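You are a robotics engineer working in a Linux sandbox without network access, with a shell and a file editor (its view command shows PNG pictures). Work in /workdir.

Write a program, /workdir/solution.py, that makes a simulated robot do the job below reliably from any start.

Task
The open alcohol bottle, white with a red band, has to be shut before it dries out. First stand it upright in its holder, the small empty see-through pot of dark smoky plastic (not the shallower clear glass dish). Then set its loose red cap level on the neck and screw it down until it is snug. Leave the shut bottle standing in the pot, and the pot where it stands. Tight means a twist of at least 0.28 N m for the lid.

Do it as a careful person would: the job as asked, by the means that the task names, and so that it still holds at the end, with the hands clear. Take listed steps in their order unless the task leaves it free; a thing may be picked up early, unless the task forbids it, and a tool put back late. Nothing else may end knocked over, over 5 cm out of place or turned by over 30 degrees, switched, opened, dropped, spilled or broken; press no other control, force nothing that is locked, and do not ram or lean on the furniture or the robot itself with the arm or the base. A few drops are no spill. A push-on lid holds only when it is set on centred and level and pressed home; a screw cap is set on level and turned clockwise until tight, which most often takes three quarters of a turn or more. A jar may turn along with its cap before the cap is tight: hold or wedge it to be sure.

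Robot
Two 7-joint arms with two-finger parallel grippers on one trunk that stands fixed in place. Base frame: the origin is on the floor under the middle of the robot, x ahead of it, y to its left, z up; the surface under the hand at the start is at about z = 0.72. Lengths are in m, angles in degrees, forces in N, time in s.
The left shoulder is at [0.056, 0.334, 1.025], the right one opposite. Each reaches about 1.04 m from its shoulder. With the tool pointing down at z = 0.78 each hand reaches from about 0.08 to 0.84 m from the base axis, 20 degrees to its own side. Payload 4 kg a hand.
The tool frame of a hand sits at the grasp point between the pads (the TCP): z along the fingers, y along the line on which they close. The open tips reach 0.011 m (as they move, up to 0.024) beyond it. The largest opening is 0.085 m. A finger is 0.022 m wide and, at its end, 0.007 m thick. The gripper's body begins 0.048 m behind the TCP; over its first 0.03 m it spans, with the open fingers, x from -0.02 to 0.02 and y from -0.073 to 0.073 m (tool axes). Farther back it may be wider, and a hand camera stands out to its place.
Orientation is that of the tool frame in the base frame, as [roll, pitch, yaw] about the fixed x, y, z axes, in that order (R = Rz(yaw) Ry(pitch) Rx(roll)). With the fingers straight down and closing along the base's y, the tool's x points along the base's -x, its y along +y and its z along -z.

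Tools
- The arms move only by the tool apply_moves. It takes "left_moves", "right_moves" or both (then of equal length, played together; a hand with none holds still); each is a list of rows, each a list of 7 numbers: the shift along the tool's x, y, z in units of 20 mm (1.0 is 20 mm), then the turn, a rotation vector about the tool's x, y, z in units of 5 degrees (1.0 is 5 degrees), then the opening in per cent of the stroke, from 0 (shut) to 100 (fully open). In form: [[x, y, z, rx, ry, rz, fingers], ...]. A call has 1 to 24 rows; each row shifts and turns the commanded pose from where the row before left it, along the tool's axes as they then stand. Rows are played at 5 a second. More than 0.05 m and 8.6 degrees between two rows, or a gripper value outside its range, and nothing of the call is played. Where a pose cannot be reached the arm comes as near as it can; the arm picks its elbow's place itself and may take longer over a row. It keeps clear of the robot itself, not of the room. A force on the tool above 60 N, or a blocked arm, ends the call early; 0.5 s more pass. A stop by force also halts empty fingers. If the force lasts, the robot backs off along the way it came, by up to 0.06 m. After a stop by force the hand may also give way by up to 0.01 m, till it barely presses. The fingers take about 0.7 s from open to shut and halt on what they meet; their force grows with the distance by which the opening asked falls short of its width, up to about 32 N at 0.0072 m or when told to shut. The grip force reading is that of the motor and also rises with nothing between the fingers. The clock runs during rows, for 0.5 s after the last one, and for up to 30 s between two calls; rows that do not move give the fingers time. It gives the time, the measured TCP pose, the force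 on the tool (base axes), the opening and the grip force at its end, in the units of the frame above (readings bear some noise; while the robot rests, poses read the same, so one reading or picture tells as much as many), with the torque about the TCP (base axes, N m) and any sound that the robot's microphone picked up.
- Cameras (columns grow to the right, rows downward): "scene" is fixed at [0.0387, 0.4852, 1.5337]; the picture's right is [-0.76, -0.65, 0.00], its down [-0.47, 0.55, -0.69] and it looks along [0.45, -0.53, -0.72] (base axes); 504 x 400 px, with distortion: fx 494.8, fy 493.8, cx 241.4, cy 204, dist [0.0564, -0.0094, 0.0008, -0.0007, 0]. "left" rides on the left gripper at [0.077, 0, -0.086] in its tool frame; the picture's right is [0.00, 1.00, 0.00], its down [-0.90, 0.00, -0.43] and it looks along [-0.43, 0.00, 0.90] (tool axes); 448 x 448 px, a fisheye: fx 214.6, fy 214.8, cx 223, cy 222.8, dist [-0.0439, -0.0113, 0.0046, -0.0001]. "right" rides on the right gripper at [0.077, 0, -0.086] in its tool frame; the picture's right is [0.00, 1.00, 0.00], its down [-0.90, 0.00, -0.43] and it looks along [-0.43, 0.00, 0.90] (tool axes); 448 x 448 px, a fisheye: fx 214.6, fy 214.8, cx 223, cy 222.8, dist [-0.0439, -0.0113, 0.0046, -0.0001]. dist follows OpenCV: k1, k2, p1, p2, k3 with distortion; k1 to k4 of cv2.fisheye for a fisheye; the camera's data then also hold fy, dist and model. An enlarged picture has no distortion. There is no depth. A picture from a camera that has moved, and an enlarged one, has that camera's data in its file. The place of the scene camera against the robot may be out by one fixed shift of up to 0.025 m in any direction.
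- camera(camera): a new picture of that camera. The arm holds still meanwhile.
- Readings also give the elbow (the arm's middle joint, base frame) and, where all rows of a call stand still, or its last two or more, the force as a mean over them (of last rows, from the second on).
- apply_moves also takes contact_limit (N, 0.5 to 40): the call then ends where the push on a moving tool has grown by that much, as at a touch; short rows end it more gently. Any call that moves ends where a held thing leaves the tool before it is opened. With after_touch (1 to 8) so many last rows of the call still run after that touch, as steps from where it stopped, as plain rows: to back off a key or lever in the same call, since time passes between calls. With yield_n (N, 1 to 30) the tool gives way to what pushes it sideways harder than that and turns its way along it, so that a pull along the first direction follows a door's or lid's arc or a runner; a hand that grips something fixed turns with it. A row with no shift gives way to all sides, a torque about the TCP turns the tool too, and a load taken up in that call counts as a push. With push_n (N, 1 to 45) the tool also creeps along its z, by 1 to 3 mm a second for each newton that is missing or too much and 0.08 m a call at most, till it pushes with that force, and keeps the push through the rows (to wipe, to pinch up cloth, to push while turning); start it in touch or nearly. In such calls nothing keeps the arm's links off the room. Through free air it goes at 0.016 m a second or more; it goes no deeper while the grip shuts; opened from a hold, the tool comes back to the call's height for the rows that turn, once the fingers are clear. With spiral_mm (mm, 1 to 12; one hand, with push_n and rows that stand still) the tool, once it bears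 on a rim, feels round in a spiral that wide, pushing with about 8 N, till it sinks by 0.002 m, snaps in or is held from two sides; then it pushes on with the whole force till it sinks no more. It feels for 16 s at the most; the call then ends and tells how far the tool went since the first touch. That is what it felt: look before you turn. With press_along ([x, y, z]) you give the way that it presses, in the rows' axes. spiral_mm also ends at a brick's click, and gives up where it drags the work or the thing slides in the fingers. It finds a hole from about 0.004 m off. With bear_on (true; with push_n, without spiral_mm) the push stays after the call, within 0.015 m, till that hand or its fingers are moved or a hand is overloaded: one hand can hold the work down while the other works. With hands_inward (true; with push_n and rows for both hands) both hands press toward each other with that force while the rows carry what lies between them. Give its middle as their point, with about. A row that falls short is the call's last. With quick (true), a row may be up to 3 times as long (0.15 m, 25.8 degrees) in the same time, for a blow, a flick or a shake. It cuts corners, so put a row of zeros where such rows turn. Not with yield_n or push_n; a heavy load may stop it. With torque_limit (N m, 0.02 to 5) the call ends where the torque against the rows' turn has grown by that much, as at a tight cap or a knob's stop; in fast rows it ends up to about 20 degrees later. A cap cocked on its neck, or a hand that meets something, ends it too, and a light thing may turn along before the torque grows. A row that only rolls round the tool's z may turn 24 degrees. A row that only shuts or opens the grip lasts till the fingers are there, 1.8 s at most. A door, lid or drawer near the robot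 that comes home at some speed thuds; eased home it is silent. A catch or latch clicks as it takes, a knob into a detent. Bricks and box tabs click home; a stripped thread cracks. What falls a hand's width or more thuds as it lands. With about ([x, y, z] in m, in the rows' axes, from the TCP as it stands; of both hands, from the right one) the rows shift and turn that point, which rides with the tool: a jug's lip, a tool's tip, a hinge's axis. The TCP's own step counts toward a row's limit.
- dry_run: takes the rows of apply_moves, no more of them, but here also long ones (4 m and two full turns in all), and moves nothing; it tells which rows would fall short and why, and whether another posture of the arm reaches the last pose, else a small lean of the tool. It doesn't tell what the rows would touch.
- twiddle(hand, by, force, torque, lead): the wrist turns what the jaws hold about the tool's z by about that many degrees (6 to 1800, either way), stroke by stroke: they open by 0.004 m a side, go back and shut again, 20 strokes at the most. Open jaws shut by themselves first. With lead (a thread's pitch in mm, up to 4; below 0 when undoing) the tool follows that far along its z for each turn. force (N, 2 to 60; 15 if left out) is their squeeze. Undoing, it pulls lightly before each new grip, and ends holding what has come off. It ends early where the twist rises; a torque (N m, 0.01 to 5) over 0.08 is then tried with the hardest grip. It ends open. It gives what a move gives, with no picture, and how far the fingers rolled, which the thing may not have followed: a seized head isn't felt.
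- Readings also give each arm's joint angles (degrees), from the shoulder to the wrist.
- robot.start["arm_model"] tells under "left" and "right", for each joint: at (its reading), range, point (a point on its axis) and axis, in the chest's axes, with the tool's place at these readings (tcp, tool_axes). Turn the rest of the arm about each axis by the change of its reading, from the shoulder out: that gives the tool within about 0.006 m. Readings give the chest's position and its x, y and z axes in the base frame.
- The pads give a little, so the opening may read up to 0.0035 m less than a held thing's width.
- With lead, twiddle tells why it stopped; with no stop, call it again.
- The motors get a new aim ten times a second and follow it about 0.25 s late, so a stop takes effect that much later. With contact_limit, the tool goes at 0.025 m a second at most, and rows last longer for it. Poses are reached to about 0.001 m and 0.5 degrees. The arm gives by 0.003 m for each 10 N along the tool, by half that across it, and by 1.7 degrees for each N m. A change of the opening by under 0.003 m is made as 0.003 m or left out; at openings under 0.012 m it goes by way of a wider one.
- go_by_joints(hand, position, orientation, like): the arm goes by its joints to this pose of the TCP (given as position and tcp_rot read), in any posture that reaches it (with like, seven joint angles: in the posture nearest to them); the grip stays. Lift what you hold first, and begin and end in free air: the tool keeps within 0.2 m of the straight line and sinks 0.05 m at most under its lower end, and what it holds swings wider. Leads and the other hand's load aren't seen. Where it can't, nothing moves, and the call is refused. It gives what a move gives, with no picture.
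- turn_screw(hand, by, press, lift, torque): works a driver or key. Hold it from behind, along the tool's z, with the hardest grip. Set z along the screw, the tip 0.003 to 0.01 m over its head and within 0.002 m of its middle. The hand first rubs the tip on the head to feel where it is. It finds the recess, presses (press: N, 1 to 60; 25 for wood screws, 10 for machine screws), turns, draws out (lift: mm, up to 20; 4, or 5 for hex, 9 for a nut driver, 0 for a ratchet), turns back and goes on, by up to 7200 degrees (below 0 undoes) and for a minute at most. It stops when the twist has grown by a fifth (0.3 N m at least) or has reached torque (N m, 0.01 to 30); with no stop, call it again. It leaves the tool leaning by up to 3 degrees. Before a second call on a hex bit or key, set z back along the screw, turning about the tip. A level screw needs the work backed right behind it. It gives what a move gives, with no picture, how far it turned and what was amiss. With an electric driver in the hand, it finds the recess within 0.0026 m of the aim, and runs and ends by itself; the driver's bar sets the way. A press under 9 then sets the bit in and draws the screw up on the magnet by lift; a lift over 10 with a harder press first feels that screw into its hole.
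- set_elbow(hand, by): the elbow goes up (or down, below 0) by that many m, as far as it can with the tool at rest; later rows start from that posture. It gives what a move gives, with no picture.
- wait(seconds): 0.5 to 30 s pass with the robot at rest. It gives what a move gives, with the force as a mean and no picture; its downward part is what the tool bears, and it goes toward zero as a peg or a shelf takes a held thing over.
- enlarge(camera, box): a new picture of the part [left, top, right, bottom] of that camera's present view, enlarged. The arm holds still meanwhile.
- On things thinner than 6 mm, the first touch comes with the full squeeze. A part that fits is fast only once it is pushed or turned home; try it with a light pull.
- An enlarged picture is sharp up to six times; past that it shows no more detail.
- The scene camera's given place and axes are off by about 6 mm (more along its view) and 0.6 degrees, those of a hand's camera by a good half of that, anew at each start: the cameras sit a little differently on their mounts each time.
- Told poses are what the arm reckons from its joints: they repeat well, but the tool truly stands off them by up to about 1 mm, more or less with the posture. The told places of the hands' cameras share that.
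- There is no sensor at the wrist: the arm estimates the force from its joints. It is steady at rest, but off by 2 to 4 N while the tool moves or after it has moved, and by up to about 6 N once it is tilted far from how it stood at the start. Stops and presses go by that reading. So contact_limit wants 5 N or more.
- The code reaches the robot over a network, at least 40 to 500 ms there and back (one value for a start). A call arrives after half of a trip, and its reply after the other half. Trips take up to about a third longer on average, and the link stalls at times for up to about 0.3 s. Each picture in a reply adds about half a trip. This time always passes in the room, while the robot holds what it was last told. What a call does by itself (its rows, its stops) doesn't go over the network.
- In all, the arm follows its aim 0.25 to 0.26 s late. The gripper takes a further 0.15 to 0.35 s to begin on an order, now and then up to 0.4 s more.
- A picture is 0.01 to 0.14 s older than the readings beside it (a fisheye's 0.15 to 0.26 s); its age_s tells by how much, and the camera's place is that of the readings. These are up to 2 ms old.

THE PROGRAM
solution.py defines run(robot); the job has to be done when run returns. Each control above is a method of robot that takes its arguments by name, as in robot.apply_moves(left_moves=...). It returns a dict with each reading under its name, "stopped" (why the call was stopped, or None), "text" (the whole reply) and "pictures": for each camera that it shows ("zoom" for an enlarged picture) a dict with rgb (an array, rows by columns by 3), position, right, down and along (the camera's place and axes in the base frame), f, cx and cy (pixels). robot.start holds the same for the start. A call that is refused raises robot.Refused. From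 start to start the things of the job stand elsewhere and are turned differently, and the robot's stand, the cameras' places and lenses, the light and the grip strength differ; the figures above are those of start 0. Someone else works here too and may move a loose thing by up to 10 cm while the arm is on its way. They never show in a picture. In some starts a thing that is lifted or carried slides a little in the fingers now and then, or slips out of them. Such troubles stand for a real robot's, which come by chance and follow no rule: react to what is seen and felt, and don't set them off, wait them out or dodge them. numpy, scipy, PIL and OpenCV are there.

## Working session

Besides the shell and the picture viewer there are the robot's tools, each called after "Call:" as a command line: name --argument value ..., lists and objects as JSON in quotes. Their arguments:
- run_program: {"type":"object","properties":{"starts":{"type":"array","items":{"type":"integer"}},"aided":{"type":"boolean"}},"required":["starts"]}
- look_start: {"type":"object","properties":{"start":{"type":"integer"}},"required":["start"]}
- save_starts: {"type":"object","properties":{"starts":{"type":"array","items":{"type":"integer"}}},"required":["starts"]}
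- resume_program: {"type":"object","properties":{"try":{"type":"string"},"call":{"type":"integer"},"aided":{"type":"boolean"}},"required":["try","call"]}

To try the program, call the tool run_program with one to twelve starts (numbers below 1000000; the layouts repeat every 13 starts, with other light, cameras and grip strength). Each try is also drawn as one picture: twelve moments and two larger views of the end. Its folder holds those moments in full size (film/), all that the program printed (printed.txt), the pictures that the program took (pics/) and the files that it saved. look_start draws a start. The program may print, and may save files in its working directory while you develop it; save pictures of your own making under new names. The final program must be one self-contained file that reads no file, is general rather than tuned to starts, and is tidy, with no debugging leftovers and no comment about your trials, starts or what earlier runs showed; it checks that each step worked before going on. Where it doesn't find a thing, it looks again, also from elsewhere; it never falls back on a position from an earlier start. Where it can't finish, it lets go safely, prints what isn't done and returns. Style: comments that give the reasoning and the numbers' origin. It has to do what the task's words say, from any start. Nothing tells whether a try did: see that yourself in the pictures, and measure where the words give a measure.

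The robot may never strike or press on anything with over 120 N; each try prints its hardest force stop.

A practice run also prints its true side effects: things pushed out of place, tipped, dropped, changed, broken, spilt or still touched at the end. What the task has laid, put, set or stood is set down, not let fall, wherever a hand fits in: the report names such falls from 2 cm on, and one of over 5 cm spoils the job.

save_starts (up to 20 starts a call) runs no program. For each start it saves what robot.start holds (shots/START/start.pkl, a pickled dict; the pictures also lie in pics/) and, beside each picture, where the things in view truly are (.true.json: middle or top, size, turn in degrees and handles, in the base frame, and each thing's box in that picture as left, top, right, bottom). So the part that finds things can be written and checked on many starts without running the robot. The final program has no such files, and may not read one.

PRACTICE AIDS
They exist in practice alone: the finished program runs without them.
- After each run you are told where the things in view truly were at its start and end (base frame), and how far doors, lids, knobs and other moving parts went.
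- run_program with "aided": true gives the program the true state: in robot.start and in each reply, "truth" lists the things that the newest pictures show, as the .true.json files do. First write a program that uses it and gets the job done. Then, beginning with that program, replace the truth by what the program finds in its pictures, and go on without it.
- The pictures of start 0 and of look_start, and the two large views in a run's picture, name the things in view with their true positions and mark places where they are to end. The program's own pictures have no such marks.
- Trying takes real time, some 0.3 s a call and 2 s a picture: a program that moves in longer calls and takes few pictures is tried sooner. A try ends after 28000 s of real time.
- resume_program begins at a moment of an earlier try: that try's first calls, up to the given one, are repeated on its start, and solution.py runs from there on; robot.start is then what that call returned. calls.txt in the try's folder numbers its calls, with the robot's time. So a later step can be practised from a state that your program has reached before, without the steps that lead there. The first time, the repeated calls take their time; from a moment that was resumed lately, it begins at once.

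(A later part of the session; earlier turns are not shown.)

Call:
run_program --starts '[3,5]' --aided true

```text
start 3: the program ran to its end; ended at 930 s after 519 calls; force stops 0; side effects: none; picture: runs/018_start3/film.png
truly, at the start (base frame, m): alcohol bottle middle [0.398, -0.043, 0.794], turned 168.0 degrees; dark jar top [0.439, 0.247, 0.724], turned -30.0 degrees; lid middle [0.524, -0.115, 0.863], turned -90.0 degrees; distilled water bottle middle [0.524, -0.115, 0.794], turned -90.0 degrees; red parts tray middle [0.539, -0.245, 0.729], turned 90.0 degrees; lid middle [0.42, -0.12, 0.728], turned 90.0 degrees; smoky plastic pot middle [0.439, 0.247, 0.745], turned -30.0 degrees; board scrubbing brush middle [0.552, 0.205, 0.728], turned 90.0 degrees; disc thermostat middle [0.514, -0.355, 0.729], turned 90.0 degrees; blue spare relay middle [0.567, -0.355, 0.732], turned 90.0 degrees; scorched short fuse middle [0.608, 0.208, 0.728], turned 97.0 degrees; yellow power board middle [0.636, 0.272, 0.753], turned 97.0 degrees; glass dish middle [0.582, 0.035, 0.737], turned 90.0 degrees; grey AA cell middle [0.506, -0.418, 0.731], turned 90.0 degrees; blue AA cell middle [0.534, -0.418, 0.731], turned 90.0 degrees; nine volt battery middle [0.571, -0.418, 0.733], turned 90.0 degrees
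truly, at the end (base frame, m): alcohol bottle middle [0.441, 0.246, 0.798], turned 50.0 degrees; lid middle [0.524, -0.115, 0.863], turned -90.0 degrees; distilled water bottle middle [0.524, -0.115, 0.794], turned -90.0 degrees; lid middle [0.424, -0.117, 0.728], turned 92.0 degrees; red parts tray middle [0.539, -0.245, 0.729], turned 90.0 degrees; glass dish middle [0.582, 0.035, 0.737], turned 90.0 degrees; disc thermostat middle [0.514, -0.355, 0.729], turned 90.0 degrees; new short pink fuse middle [0.539, -0.355, 0.727], turned 90.0 degrees; cement resistor middle [0.531, -0.482, 0.728], turned 90.0 degrees; blue spare relay middle [0.567, -0.355, 0.732], turned 90.0 degrees; grey AA cell middle [0.506, -0.418, 0.731], turned 90.0 degrees; brown ceramic fuse middle [0.558, -0.49, 0.727], turned 90.0 degrees; blue AA cell middle [0.534, -0.418, 0.731], turned 90.0 degrees; white ceramic fuse middle [0.578, -0.49, 0.727], turned 90.0 degrees; grey parts tray middle [0.539, -0.42, 0.729], turned 90.0 degrees; nine volt battery middle [0.571, -0.418, 0.733], turned 90.0 degrees
truly, parts that move: wire clip jaw turns from 0 (shut) to 26 (open) degrees: -0 at the start, -0 to -0 on the way, -0 at the end; sixth board button slides from 0 (shut) to 1 (open) mm: -0 at the start, -0 to -0 on the way, -0 at the end
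Setback: the cap is not seen level in the fingers.
Setback: the cap is not seen level in the fingers.
Setback: the cap is not seen level in the fingers.
Setback: the cap is not seen level in the fingers.
Setback: the cap is not seen level in the fingers.
Setback: the cap is not seen level in the fingers.
Setback: the cap is not seen level in the fingers.
Setback: the cap is not seen level in the fingers.
Not done: setting the cap on, screwing the cap tight.

start 5: the program ran to its end; ended at 736 s after 409 calls; force stops 0; side effects: none; picture: runs/018_start5/film.png
truly, at the start (base frame, m): alcohol bottle middle [0.383, -0.092, 0.794], turned -144.0 degrees; dark jar top [0.476, 0.381, 0.724], turned 80.0 degrees; lid middle [0.598, -0.115, 0.863], turned -90.0 degrees; board scrubbing brush middle [0.602, 0.205, 0.728], turned 90.0 degrees; glass dish middle [0.632, 0.035, 0.737], turned 90.0 degrees; yellow power board middle [0.686, 0.272, 0.753], turned 96.0 degrees; smoky plastic pot middle [0.476, 0.381, 0.745], turned 80.0 degrees; distilled water bottle middle [0.598, -0.115, 0.794], turned -90.0 degrees; lid middle [0.47, -0.12, 0.728], turned 90.0 degrees; wire clip jaw middle [0.772, 0.085, 0.726], turned to -0.0 degrees (shut 0.0, open 26.0); flux paste box middle [0.794, 0.201, 0.735], turned 138.0 degrees; blue tape roll middle [0.764, 0.336, 0.735], turned 90.0 degrees; red parts tray middle [0.613, -0.245, 0.729], turned 90.0 degrees; disc thermostat middle [0.588, -0.355, 0.729], turned 90.0 degrees; dusting brush middle [0.859, 0.285, 0.793], turned -107.0 degrees; blue spare relay middle [0.64, -0.355, 0.732], turned 90.0 degrees
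truly, at the end (base frame, m): alcohol bottle middle [0.475, 0.385, 0.798], turned 170.0 degrees; lid middle [0.441, 0.12, 0.728], turned -28.0 degrees; lid middle [0.598, -0.115, 0.863], turned -90.0 degrees; board scrubbing brush middle [0.602, 0.205, 0.728], turned 90.0 degrees; glass dish middle [0.632, 0.035, 0.737], turned 90.0 degrees; distilled water bottle middle [0.598, -0.115, 0.794], turned -90.0 degrees; scorched short fuse middle [0.658, 0.208, 0.728], turned 96.0 degrees; smoky plastic pot middle [0.475, 0.385, 0.745], turned 80.0 degrees; yellow power board middle [0.686, 0.272, 0.753], turned 96.0 degrees; rectifier diode middle [0.577, -0.482, 0.726], turned 90.0 degrees; cement resistor middle [0.605, -0.482, 0.728], turned 90.0 degrees; grey AA cell middle [0.58, -0.418, 0.731], turned 90.0 degrees; wire clip jaw middle [0.772, 0.085, 0.726], turned to -0.0 degrees (shut 0.0, open 26.0); green wire clip middle [0.772, 0.085, 0.723], turned 60.0 degrees; brown ceramic fuse middle [0.632, -0.49, 0.727], turned 90.0 degrees; blue AA cell middle [0.608, -0.418, 0.731], turned 90.0 degrees
truly, parts that move: wire clip jaw turns from 0 (shut) to 26 (open) degrees: -0 at the start, -0 to -0 on the way, -0 at the end
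Setback: what the left hand held has slipped out of its grip.
Setback: the cap is not seen level in the fingers.
Setback: what the left hand held has slipped out of its grip.
Setback: the cap is not seen level in the fingers.
Setback: what the left hand held has slipped out of its grip.
Setback: the cap is not seen level in the fingers.
Setback: the cap is not seen level in the fingers.
Setback: the cap is not seen level in the fingers.
Not done: setting the cap on, screwing the cap tight.
```

```bash
cd /workdir; for s in 3 5; do grep -B4 'TROUBLE' runs/018_start$s/log.txt | grep -v '^--' | cut -c1-290 | head -34; echo; done
```

```text
 133.6    # fit_edges bottle p049 [441.7, 246.3, 721.1] lean 0.0
 133.6    # fit_edges cap p049 [445.3, 254.0, 869.3] lean 0.0
 133.6    # fit_edges bottle p051 [443.1, 246.8, 724.0] lean 0.0
 133.6    # fit_edges cap p051 None
 133.6    !!! TROUBLE ('the cap is not seen level in the fingers',)
 234.0    # fit_edges bottle p066 [441.0, 246.8, 722.4] lean 0.0
 234.0    # fit_edges cap p066 [441.4, 246.5, 877.1] lean 0.0
 234.0    # fit_edges bottle p068 [440.5, 247.4, 723.9] lean 0.0
 234.0    # fit_edges cap p068 [441.3, 247.8, 879.5] lean 4.7
 234.0    !!! TROUBLE ('the cap is not seen level in the fingers',)
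 334.4    # fit_edges bottle p083 [441.5, 246.8, 722.4] lean 0.0
 334.4    # fit_edges cap p083 [441.9, 247.7, 877.9] lean 0.0
 334.4    # fit_edges bottle p085 [441.8, 247.0, 723.9] lean 0.0
 334.4    # fit_edges cap p085 [442.7, 248.6, 880.2] lean 5.0
 334.4    !!! TROUBLE ('the cap is not seen level in the fingers',)
 447.7    # fit_edges bottle p112 [441.0, 247.2, 722.3] lean 0.0
 447.7    # fit_edges cap p112 [444.3, 254.1, 869.4] lean 0.0
 447.7    # fit_edges bottle p114 [440.8, 247.3, 724.0] lean 0.0
 447.7    # fit_edges cap p114 None
 447.7    !!! TROUBLE ('the cap is not seen level in the fingers',)
 556.1    # fit_edges bottle p137 [441.1, 246.6, 722.9] lean 0.1
 556.1    # fit_edges cap p137 [444.2, 253.3, 869.4] lean 0.0
 556.1    # fit_edges bottle p139 [441.7, 246.7, 724.0] lean 0.0
 556.1    # fit_edges cap p139 None
 556.1    !!! TROUBLE ('the cap is not seen level in the fingers',)
 672.9    # fit_edges bottle p164 [441.3, 245.9, 722.4] lean 0.0
 672.9    # fit_edges cap p164 [444.7, 252.8, 869.3] lean 0.0
 672.9    # fit_edges bottle p166 [441.7, 246.6, 724.1] lean 0.0
 672.9    # fit_edges cap p166 None
 672.9    !!! TROUBLE ('the cap is not seen level in the fingers',)
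 776.7    # fit_edges bottle p181 [441.3, 246.4, 722.2] lean 0.0
 776.7    # fit_edges cap p181 [440.8, 246.5, 878.5] lean 0.0
 776.7    # fit_edges bottle p183 [441.3, 247.3, 724.1] lean 0.0
 776.7    # fit_edges cap p183 [441.4, 248.4, 881.4] lean 6.6

  35.8    # fit_pot  p016 None
  44.1 l stand_bottle>take>lower>move [0.3828, -0.0922, 0.8236] yaw -97.8 F [-0.3, 0.7, 0.4] Mz 0.01 0.03 op 0.0852 0.1 q [57, 43, 7, 86, -6, 52, 50] el 1.33   b [0.383, -0.092, 0.794] y-144 t0 c [0.47, -0.12, 0.728] y90 t0 p [0.476, 0.381, 0.745] y80 t0
  46.2 l stand_bottle>take>shut_on [0.3829, -0.0922, 0.8241] yaw -98.2 F [-0.4, -0.9, -0.1] Mz 0.06 0.03 op 0.0487 26.1 q [57, 43, 7, 86, -6, 51, 50] el 1.33   b [0.384, -0.092, 0.794] y-143 t0 c [0.47, -0.12, 0.728] y90 t0 p [0.476, 0.381, 0.745] y80 t0
  48.4 l stand_bottle>move [0.383, -0.0924, 0.8794] yaw -98.2 F [-1.1, 0.1, 0.9] Mz -0.13 0.03 op 0.0389 0.4 q [57, 39, 7, 83, -5, 58, 50] el 1.35 STOP stopped in row 8 (left hand): the held thing left the tool; the commanded p  b [0.374, -0.088, 0.795] y-142 t2 c [0.47, -0.12, 0.728] y90 
  48.4    !!! TROUBLE ('what the left hand held has slipped out of its grip',)
 224.2    # fit_edges bottle p072 [472.2, 381.1, 723.9] lean 0.0
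 224.2    # fit_edges cap p072 [475.9, 388.2, 869.8] lean 0.0
 224.2    # fit_edges bottle p074 [473.3, 382.2, 723.7] lean 0.0
 224.2    # fit_edges cap p074 None
 224.2    !!! TROUBLE ('the cap is not seen level in the fingers',)
 233.2 r clear_hands>release_bottle>move [0.4518, 0.3319, 0.7991] yaw 67.0 F [1.9, -0.1, 1.4] Mz -0.05 -0.06 op 0.0852 0.0 q [61, 76, 8, 94, 6, -78, -9] el 1.12   b [0.475, 0.383, 0.798] y173 t0 c [0.536, 0.516, 0.925] y116 t1 p [0.475, 0.384, 0.745] y81 t0
 236.0 r clear_hands>release_bottle>park>travel>rise>move [0.4512, 0.3319, 0.9896] yaw 66.6 F [2.1, -0.5, 1.3] Mz -0.05 0.0 op 0.0852 0.1 q [62, 51, 10, 104, 10, -63, -12] el 1.29   b [0.475, 0.383, 0.798] y173 t0 c [0.536, 0.516, 0.925] y116 t1 p [0.475, 0.384, 0.745] y81 t0
 244.1 r clear_hands>release_bottle>park>travel [0.3599, -0.5801, 1.0497] yaw 50.8 F [1.6, 2.0, -0.8] Mz -0.15 -0.05 op 0.0852 0.0 q [-45, 12, -6, 92, 1, 76, 89] el 1.44   b [0.475, 0.383, 0.798] y173 t0 c [0.536, 0.516, 0.925] y116 t1 p [0.475, 0.384, 0.745] y81 t0
 249.5 l clear_hands>put_down>carry_cap>move [0.4877, 0.0502, 0.9359] yaw 48.3 F [-0.1, -1.3, -2.1] Mz 0.06 -0.05 op 0.0 21.7 q [46, 33, 22, 83, -13, 66, -71] el 1.37 STOP stopped in row 24 (left hand): the held thing left the tool; the commanded  [('heard', 'thud')] b [0.475, 0.383, 0.798
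 249.5    !!! TROUBLE ('what the left hand held has slipped out of its grip',)
 330.8    # fit_edges bottle p105 [472.5, 381.7, 723.1] lean 0.0
 330.8    # fit_edges cap p105 [476.2, 388.7, 869.8] lean 0.0
 330.8    # fit_edges bottle p107 [473.8, 381.2, 723.6] lean 0.0
 330.8    # fit_edges cap p107 None
 330.8    !!! TROUBLE ('the cap is not seen level in the fingers',)
 392.9 l set_cap>fetch_cap>take>lower>move [0.4278, 0.0375, 0.7461] yaw -53.8 F [-0.6, -1.5, -1.3] Mz -0.05 -0.12 op 0.0516 0.0 q [38, 46, -1, 102, 1, 33, 14] el 1.32   b [0.475, 0.383, 0.798] y172 t0 c [0.43, 0.037, 0.728] y-1 t0 p [0.476, 0.384, 0.745] y81 t0
 395.0 l set_cap>fetch_cap>take>shut_on [0.4278, 0.0375, 0.7465] yaw -54.2 F [-1.1, -1.1, -0.8] Mz -0.04 -0.13 op 0.0293 26.5 q [38, 45, -1, 102, 1, 33, 15] el 1.32   b [0.475, 0.383, 0.798] y172 t0 c [0.429, 0.036, 0.728] y-1 t0 p [0.476, 0.384, 0.745] y81 t0
 396.2 l set_cap>carry_cap>rise>move [0.4282, 0.0373, 0.7865] yaw -54.2 F [-0.1, -1.5, -2.0] Mz 0.01 -0.13 op 0.0293 26.9 q [38, 41, -1, 101, 1, 38, 15] el 1.34   b [0.475, 0.383, 0.798] y172 t0 c [0.43, 0.036, 0.768] y-1 t0 p [0.476, 0.384, 0.745] y81 t0
 398.2 l set_cap>carry_cap>move [0.451, 0.1472, 0.7854] yaw -54.2 F [-0.9, -0.1, -2.2] Mz -0.07 -0.12 op 0.0 19.3 q [23, 38, -3, 109, 3, 33, 27] el 1.36 STOP stopped in row 8 (left hand): the held thing left the tool; the commanded p  b [0.475, 0.383, 0.798] y172 t0 c [0.444, 0.119, 0.728]
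 398.2    !!! TROUBLE ('what the left hand held has slipped out of its grip',)
 469.9    # fit_edges bottle p134 [471.5, 382.4, 722.0] lean 0.0
 469.9    # fit_edges cap p134 [475.6, 390.1, 869.7] lean 0.0
 469.9    # fit_edges bottle p136 [473.0, 382.0, 723.8] lean 0.0
 469.9    # fit_edges cap p136 None
 469.9    !!! TROUBLE ('the cap is not seen level in the fingers',)
 577.0    # fit_edges bottle p156 [472.3, 382.6, 722.2] lean 0.1
 577.0    # fit_edges cap p156 [476.4, 389.8, 869.6] lean 0.0
 577.0    # fit_edges bottle p158 [474.9, 381.1, 723.9] lean 0.0
 577.0    # fit_edges cap p158 None
```

```bash
cd /workdir && ls && ls dev runs && cat dev/build.sh && wc -l dev/part*.py dev/wrap.py && cat dev/part1.py
```

```text
dev
pics
runs
shots
solution.py
start0
view
dev:
a1.py
base0.py
build.sh
data.py
e1.py
e2.py
e3.py
e4.py
e5.py
kin.py
kshow.py
main.py
mont.py
ov.py
p1.py
p2.py
p3.py
p4.py
p5.py
p6.py
p7.py
part1.py
part2.py
part3.py
q1.py
q2.py
q3.py
q4.py
q5.py
see.py
slide.py
summ.py
t.py
wrap.py

runs:
002_start0
003_start0
004_start3
005_start3
006_start3
007_start3
008_start3
009_start0
009_start2
010_start1
010_start10
010_start11
010_start12
010_start4
010_start5
010_start6
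010_start7
010_start8
010_start9
011_start1
012_start1
013_start1
014_start3
014_start5
015_start3
015_start5
016_start5
017_start5
018_start3
018_start5
cd /workdir; cat dev/part1.py dev/part2.py dev/part3.py > dev/main.py
if [ "$1" = final ]; then cp dev/main.py solution.py; else cat dev/main.py dev/wrap.py > solution.py; fi
python3 -c "import ast;ast.parse(open('solution.py').read())"
  307 dev/part1.py
  251 dev/part2.py
  594 dev/part3.py
   59 dev/wrap.py
 1211 total
"""Stand the open alcohol bottle in its smoky pot, set its red cap on and screw it tight.

One hand, the worker, takes things from above and turns the cap. The other, the holder, grips the
bottle from the side meanwhile, so that it neither tips nor turns along. All is found with the hand
cameras: a colour template gives a rough place, and a fit of the thing's edges in an enlarged picture
confirms it and gives the exact one. Lengths are in m and angles in degrees. A thing's place is that
of its foot, the middle of its underside.
"""
from collections import namedtuple

import cv2
import numpy as np
from scipy.spatial.transform import Rotation

UP = np.array([0.0, 0.0, 1.0])
BENCH = 0.72  # height of the bench top, from the task

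# Sizes of the things, measured in close-up pictures; heights count from the thing's foot.
BODY_R, BODY_H = 0.026, 0.106  # the bottle's cylinder, below its cone
BAND = (0.0865, 0.0976)  # lower and upper edge of its coloured band
COLLAR_R, COLLAR_Z, COLLAR_HALF = 0.0149, 0.1313, 0.0009  # the coloured ring under the thread
NECK_R, MOUTH_Z = 0.012, 0.148
CAP_R, CAP_H = 0.015, 0.016
POT_R, POT_BORE_R, POT_H, POT_FLOOR = 0.0318, 0.0288, 0.05, 0.004
SIZES = {'bottle': (BODY_R, MOUTH_Z), 'water bottle': (BODY_R, MOUTH_Z + 0.008),
         'cap': (CAP_R, CAP_H), 'pot': (POT_R, POT_H)}

# The part of the bench that is searched, in cells of 4 mm: from its near edge to the hands' reach.
GRID = np.stack(np.meshgrid(np.arange(0.26, 0.76, 0.004), np.arange(-0.46, 0.62, 0.004), [BENCH],
                            indexing='ij'), -1)[:, :, 0]

Pose = namedtuple('Pose', 'foot axis')


class Trouble(Exception):
    """A step did not work; the message says what was seen or felt."""


def at(p, z):
    return np.array([p[0], p[1], z], float)


def apart(a, b):
    """Horizontal distance."""
    return np.hypot(a[..., 0] - b[..., 0], a[..., 1] - b[..., 1])


def unit(v):
    return v / np.maximum(np.linalg.norm(v, axis=-1, keepdims=True), 1e-12)


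def heading(degrees):
    a = np.radians(degrees)
    return np.stack([np.cos(a), np.sin(a), 0 * a], -1)


def bearing_of(v):
    return np.degrees(np.arctan2(v[1], v[0]))


def lean(axis):
    return np.degrees(np.arccos(np.clip(axis[2], -1, 1)))


def frame_of(axis):
    """The shortest turn that takes the vertical to axis."""
    return Rotation.align_vectors([axis], [UP])[0]


# ---------------------------------------------------------------------------------------- seeing

def project(pic, points):
    """Pixels of base-frame points in a fisheye picture or in an enlarged (undistorted) one."""
    rel = points - pic['position']
    x, y, z = rel @ pic['right'], rel @ pic['down'], rel @ pic['along']
    if pic.get('model') == 'fisheye':
        r = np.maximum(np.hypot(x, y), 1e-9)
        angle = np.arctan2(r, z)
        k = angle * np.polyval([*pic['dist'][::-1], 1], angle ** 2) / r
    else:
        k = 1 / np.maximum(z, 1e-6)
    uv = np.stack([pic['f'] * x * k + pic['cx'], pic.get('fy', pic['f']) * y * k + pic['cy']], -1)
    return np.where((z > 0)[..., None], np.clip(uv, -1e3, 1e4), -1e3)


def sample(pic, image, points, outside=0.0):
    """Values of an image at a two-dimensional array of base-frame points."""
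    return cv2.remap(image.astype(np.float32, copy=False), project(pic, points).astype(np.float32), None,
                     cv2.INTER_LINEAR, borderValue=(outside,) * 3)


def ramp(value, zero, one):
    return np.clip((value - zero) / (one - zero), 0, 1).astype(np.float32)


def colour_maps(pic):
    """How red, blue, white and smoky each pixel is, from 0 to 1.

    Light and colour cast vary, so white and smoky are judged against the bench in the same picture.
    The pot is about as dark as the bench, but its ratio of red to green is 4 to 15 per cent higher.
    The constants added to pixel values keep the grain of dark pixels out of the ratios.
    """
    rgb = pic['rgb'].astype(np.float32)
    bench = sample(pic, rgb, GRID[10:80]).reshape(-1, 3)
    bench = bench[bench.min(1) > 20] + 8
    if not len(bench):
        bench = np.full((1, 3), 90.0)
    r, g, b = np.moveaxis(rgb, 2, 0)
    light = rgb.min(2) / np.median(bench)
    soft = cv2.GaussianBlur(rgb, (0, 0), 1.5) + 8
    warm, cool = (np.log(soft[..., c] / soft[..., 1] / np.median(bench[:, c] / bench[:, 1])) for c in (0, 2))
    return {'red': ramp((r - np.maximum(g, b)) / (r + 20), 0.1, 0.35),
            'blue': ramp((b - r) / (b + 20), 0.25, 0.5),
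            'white': ramp(light, 0.7, 1.3) * ramp(np.ptp(rgb, axis=2) / (rgb.max(2) + 20), 0.35, 0.2),
            'smoky': ramp(warm, 0.01, 0.04) * ramp(warm, 0.25, 0.18) * ramp(np.abs(cool), 0.1, 0.06)
            * ramp(light, 1.6, 1.2)}


def arc(radius, heights, degrees):
    """Points round a thing's axis as (towards the camera, across, up)."""
    return [radius * heading(a) + z * UP for z in heights for a in degrees]


def template(name):
    """Groups of points on and round a thing: (colour, whether it must or must not be there, points)."""
    front, behind = (-50, -25, 0, 25, 50), (90, 135, 180, 225, 270)
    if name.endswith('bottle'):
        # From steeply above the band is a thin line, but then the collar shows in full.
        return [('red' if name == 'bottle' else 'blue', True,
                 arc(BODY_R, (0.09, 0.094), front) + arc(0.0135, (COLLAR_Z,), front)),
                ('white', True, arc(BODY_R, (0.06, 0.074), front)),
                ('white', True, arc(0.02, (0.116,), front))]
    colour = 'red' if name == 'cap' else 'smoky'
    r, h = SIZES[name]
    return [(colour, True, arc(0.75 * r, (h,), behind) + arc(0.75 * r, (0,), front)
             + arc(0.4 * r, (h / 2,), range(0, 360, 45))),
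            (colour, False, arc(1.4 * r, (h,), behind) + arc(1.4 * r, (0,), (-90, -45, 0, 45, 90)))]


def candidates(pic, name, near=None):
    """Up to three places on the bench where the thing may stand, the likeliest first."""
    maps = colour_maps(pic)
    toward = unit((pic['position'] - GRID) * [1, 1, 0])
    across = np.cross(UP, toward)
    score = 1.0
    for colour, wanted, points in template(name):
        share = np.mean([sample(pic, maps[colour], GRID + u * toward + v * across + z * UP)
                         for u, v, z in points], 0)
        score = score * (share if wanted else (1 - share) ** 2)
    rank = cv2.GaussianBlur(score, (0, 0), 1) * (score > 0.08)
    if near is not None:
        rank = rank * (1 + (apart(GRID, near) < 0.02))
    places = []
    while len(places) < 3 and rank.max() > 0:
        places.append(GRID[np.unravel_index(rank.argmax(), rank.shape)])
        rank = rank * (apart(GRID, places[-1]) > 0.04)
    return places


def outline(name, eye, held):
    """Edges of the cap or a bottle as seen from eye, in the thing's own frame.

    Returns points, their normals (square to the line of sight, leading out of the colour) and
    which of them are edges of the white body against the darker bench rather than of the colour.
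    The bottle's lower part counts only while it is held, as the pot may hide it otherwise. The
    sides of a held cap do not count: the pads shade and mirror them.
    """
    radial = heading(np.arange(0, 360, 5.0))

    def ring(radius, z, way, rounding=0.0):
        """The upper (way 1) or lower (-1) contour of a rounded rim or, unrounded, a painted edge."""
        p = (radius - rounding) * radial + z * UP
        ray = unit(p - eye)
        n = unit(np.cross(np.cross(UP, radial), ray))
        n *= np.sign(n[:, 2:]) * way
        shows = (n * radial).sum(1) > 0 if rounding else (radial * ray).sum(1) < -0.25
        return (p + rounding * n)[shows], n[shows]

    def flanks(radius, low, high):
        spread = np.degrees(np.arccos(min(radius / np.hypot(*eye[:2]), 1)))
        n = np.repeat(heading(bearing_of(eye) + np.array([spread, -spread])), 12, 0)
        return radius * n + np.tile(np.linspace(low, high, 12), 2)[:, None] * UP, n

    white = []
    if name == 'cap':
        coloured = [ring(CAP_R, CAP_H - 0.0012, 1, 0.0012), ring(CAP_R, 0.0012, -1, 0.0012),
                    flanks(CAP_R, 0.002, CAP_H - 0.002)]
    else:
        coloured = [ring(BODY_R, BAND[0], -1), ring(BODY_R, BAND[1], 1), ring(NECK_R, COLLAR_Z + COLLAR_HALF, 1),
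                    ring(COLLAR_R, COLLAR_Z, -1, COLLAR_HALF), ring(COLLAR_R, COLLAR_Z, 1, COLLAR_HALF)]
        white = [ring(BODY_R, 0.003, -1, 0.003), flanks(BODY_R, 0.006, 0.08)] if held else [flanks(BODY_R, 0.06, 0.084)]
    points, normals = (np.vstack(parts) for parts in zip(*coloured, *white))
    is_white = np.arange(len(points)) >= sum(len(p) for p, _ in coloured)
    if name == 'cap':
        seen = np.abs(points @ unit(np.cross(UP, eye))) < (0.75 * CAP_R if held else np.inf)
    else:  # follow each line of sight and drop the points that the bottle itself hides
        path = points[:, None] + unit(eye - points)[:, None] * np.arange(0.002, 0.06, 0.002)[:, None]
        solid = np.interp(path[..., 2], (0.003, BODY_H, 0.128, MOUTH_Z), (BODY_R, BODY_R, NECK_R, NECK_R), 0, 0)
        seen = (np.hypot(path[..., 0], path[..., 1]) > solid - 0.0005).all(1)
    return points[seen], normals[seen], is_white[seen]


def steepest_fall(lines):
    """For rows of 49 values: where each falls most steeply (-1 to 1 over its middle 33), and how far."""
    k = np.arange(-8, 9)
    kernel = -k * np.exp(-k * k / 24)
    fall = np.lib.stride_tricks.sliding_window_view(np.nan_to_num(lines), 17, 1) @ kernel / kernel[:8].sum()
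    i = fall[:, 1:-1].argmax(1) + 1
    before, peak, after = (fall[np.arange(len(i)), i + j] for j in (-1, 0, 1))
    between = np.clip((after - before) / np.maximum(2 * (2 * peak - before - after), 1e-6), -0.5, 0.5)
    return (i + between) / 16 - 1, peak * (peak >= np.maximum(before, after))


def fit_edges(pic, name, guess, held=False, aside=0.02, height=0.005, tilt=0.2, reach=0.008, share=0.4):
    """The pose of the cap or a bottle near guess, or None if its edges are not there.

    Each model edge looks along its normal for the real one, in a window that narrows from reach to
    1 mm, and the pose follows by least squares that give stray edges little weight. aside, height
    and tilt are the standard deviations of the guess. The given share of the coloured edges has to
    agree; where fingers are about, they may hide half of them.
    """
    r, g, b = np.moveaxis(pic['rgb'].astype(np.float32), 2, 0)
    colour = b - (r + g) / 2 if name == 'water bottle' else r - (g + b) / 2
    pivot = UP * (CAP_H / 2 if name == 'cap' else COLLAR_Z)
    frame = frame_of(guess.axis)
    centre = guess.foot + frame.apply(pivot)
    prior = np.diag(np.array([aside, aside, height, np.radians(tilt), np.radians(tilt)]) ** -2.0)
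    state = np.zeros(5)  # the shift of the pivot, and the turn about the thing's own x and y
    for window in np.geomspace(reach, 0.001, 7).tolist() + [0.001]:
        R = (frame * Rotation.from_rotvec([*state[3:], 0])).as_matrix()
        p, n, is_white = outline(name, R.T @ (pic['position'] - centre - state[:3]) + pivot, held)
        probes = (p - pivot)[:, None] + n[:, None] * np.linspace(-1.5, 1.5, 49)[:, None] * window
        probes = centre + state[:3] + probes @ R.T
        lines = np.where(is_white[:, None], sample(pic, g, probes, np.nan), sample(pic, colour, probes, np.nan))
        offset, fall = steepest_fall(lines)
        in_view = np.isfinite(lines).all(1)
        found = in_view & (fall > 10)  # grey levels; well above the pictures' grain
        J, step = np.hstack([n @ R.T, np.cross(p - pivot, n)[:, :2]]), np.zeros(5)
        for spread in (1, 0.5, 0.25, 0.15):
            w = found / (1 + ((offset - J @ step / window) / spread) ** 2) ** 2 / (0.5 * window) ** 2
            step = np.linalg.solve(J.T @ (w[:, None] * J) + prior, J.T @ (w * offset * window) - prior @ state)
        state += step
    agrees = found & ~is_white & (np.abs(offset * window - J @ step) < 0.0004)
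    if agrees.sum() < share * max((in_view & ~is_white).sum(), 40):
        return None
    axis = (frame * Rotation.from_rotvec([*state[3:], 0])).apply(UP)
    return Pose(centre + state[:3] - pivot[2] * axis, axis)


def fit_loose_cap(pic, place):
    """The cap near place, which may have fallen over: the point under its middle, and its axis; or None.

    The right outline agrees along 0.95 of its length or more, a wrong one along 0.75 at most.
    """
    for axis in [UP, *heading(np.arange(0, 180, 30.0))]:
        height = CAP_H / 2 if axis[2] else CAP_R
        cap = fit_edges(pic, 'cap', Pose(place + height * UP - CAP_H / 2 * axis, axis),
                        tilt=0.2 if axis[2] else 20, share=0.85)
        if cap and abs(cap.axis[2] - axis[2]) < 0.15:
            # Against its 2 mm wide rim the open end's middle reads 0.7, the closed end's 0.95 or more.
            middle = cap.foot + CAP_H / 2 * cap.axis
            face = cap.axis * np.sign(cap.axis @ (pic['position'] - middle))
            rings = [arc(radius, [CAP_H / 2], range(0, 360, 10)) for radius in (0.011, 0.0137)]
            inside, rim = sample(pic, pic['rgb'][..., 0], middle + rings @ frame_of(face).as_matrix().T) + 10
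            return Pose(middle - height * UP, -face if np.median(inside / rim) < 0.83 else face)
    return None


def fit_pot(pic, foot):
    """The pot's pose near foot, or None if its rim is not there.

    The rim shows as two circles, lighter or darker than what lies behind, so only the direction of
    the edges is counted; the straight grain of the bench then cancels out round a circle. The size
    of the best circles gives the distance. The glass dish is a sixth wider and cannot pass.
    """
    cell = 0.00025
    axis = np.arange(-216, 217) * cell
    plane = np.stack(np.meshgrid(axis, axis, [POT_H], indexing='ij'), -1)[:, :, 0]
    grey = cv2.GaussianBlur(np.log(sample(pic, pic['rgb'].mean(2), foot + plane, np.nan) + 10), (0, 0), 1)
    slope = np.nan_to_num(cv2.Sobel(grey, -1, 0, 1) + 1j * cv2.Sobel(grey, -1, 1, 0)) / 8
    direction = slope ** 2 / (np.abs(slope) ** 2 + 0.006 ** 2)  # slopes under 0.6 per cent a cell are grain
    margin = 76
    spokes = (plane[..., 0] + 1j * plane[..., 1])[margin:-margin, margin:-margin]
    results = []
    for scale in np.linspace(0.96, 1.04, 17):
        rings = sum(np.exp(-0.5 * ((np.abs(spokes) - scale * r) / 0.0003) ** 2) for r in (POT_R, POT_BORE_R))
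        kernel = rings / rings.sum() * np.exp(2j * np.angle(spokes))
        score = sum(cv2.matchTemplate(part(direction).astype(np.float32), part(kernel).astype(np.float32),
                                      cv2.TM_CCORR) for part in (np.real, np.imag))
        i, j = np.unravel_index(score.argmax(), score.shape)
        rim = pic['position'] + (foot + plane[i + 216 - margin, j + 216 - margin] - pic['position']) / scale
        results.append((score[i, j], rim))
    score, rim = max(results, key=lambda result: result[0])
    return Pose(rim - POT_H * UP, UP) if score > 0.4 else None  # a rim scores 0.5 to 0.75, bare bench 0.1


def behind_smoke(pic, foot):
    """Whether the bottle, seen at a slant, stands in the pot, whose wall darkens its lower part.

    Against the part above the rim, that part reads about 0.5 in the pot and 0.9 outside it. The
    lowest 22 mm are left out, because the alcohol darkens them anyway.
    """
    toward = unit((pic['position'] - foot) * [1, 1, 0])
    frame = np.array([toward, np.cross(UP, toward), UP])
    low, high = (np.median(sample(pic, pic['rgb'].mean(2), foot + [arc(BODY_R, z, range(-40, 41, 8))] @ frame))
                 for z in ((0.026, 0.029, 0.032), (0.056, 0.062, 0.068)))
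    return low < 0.7 * high
```

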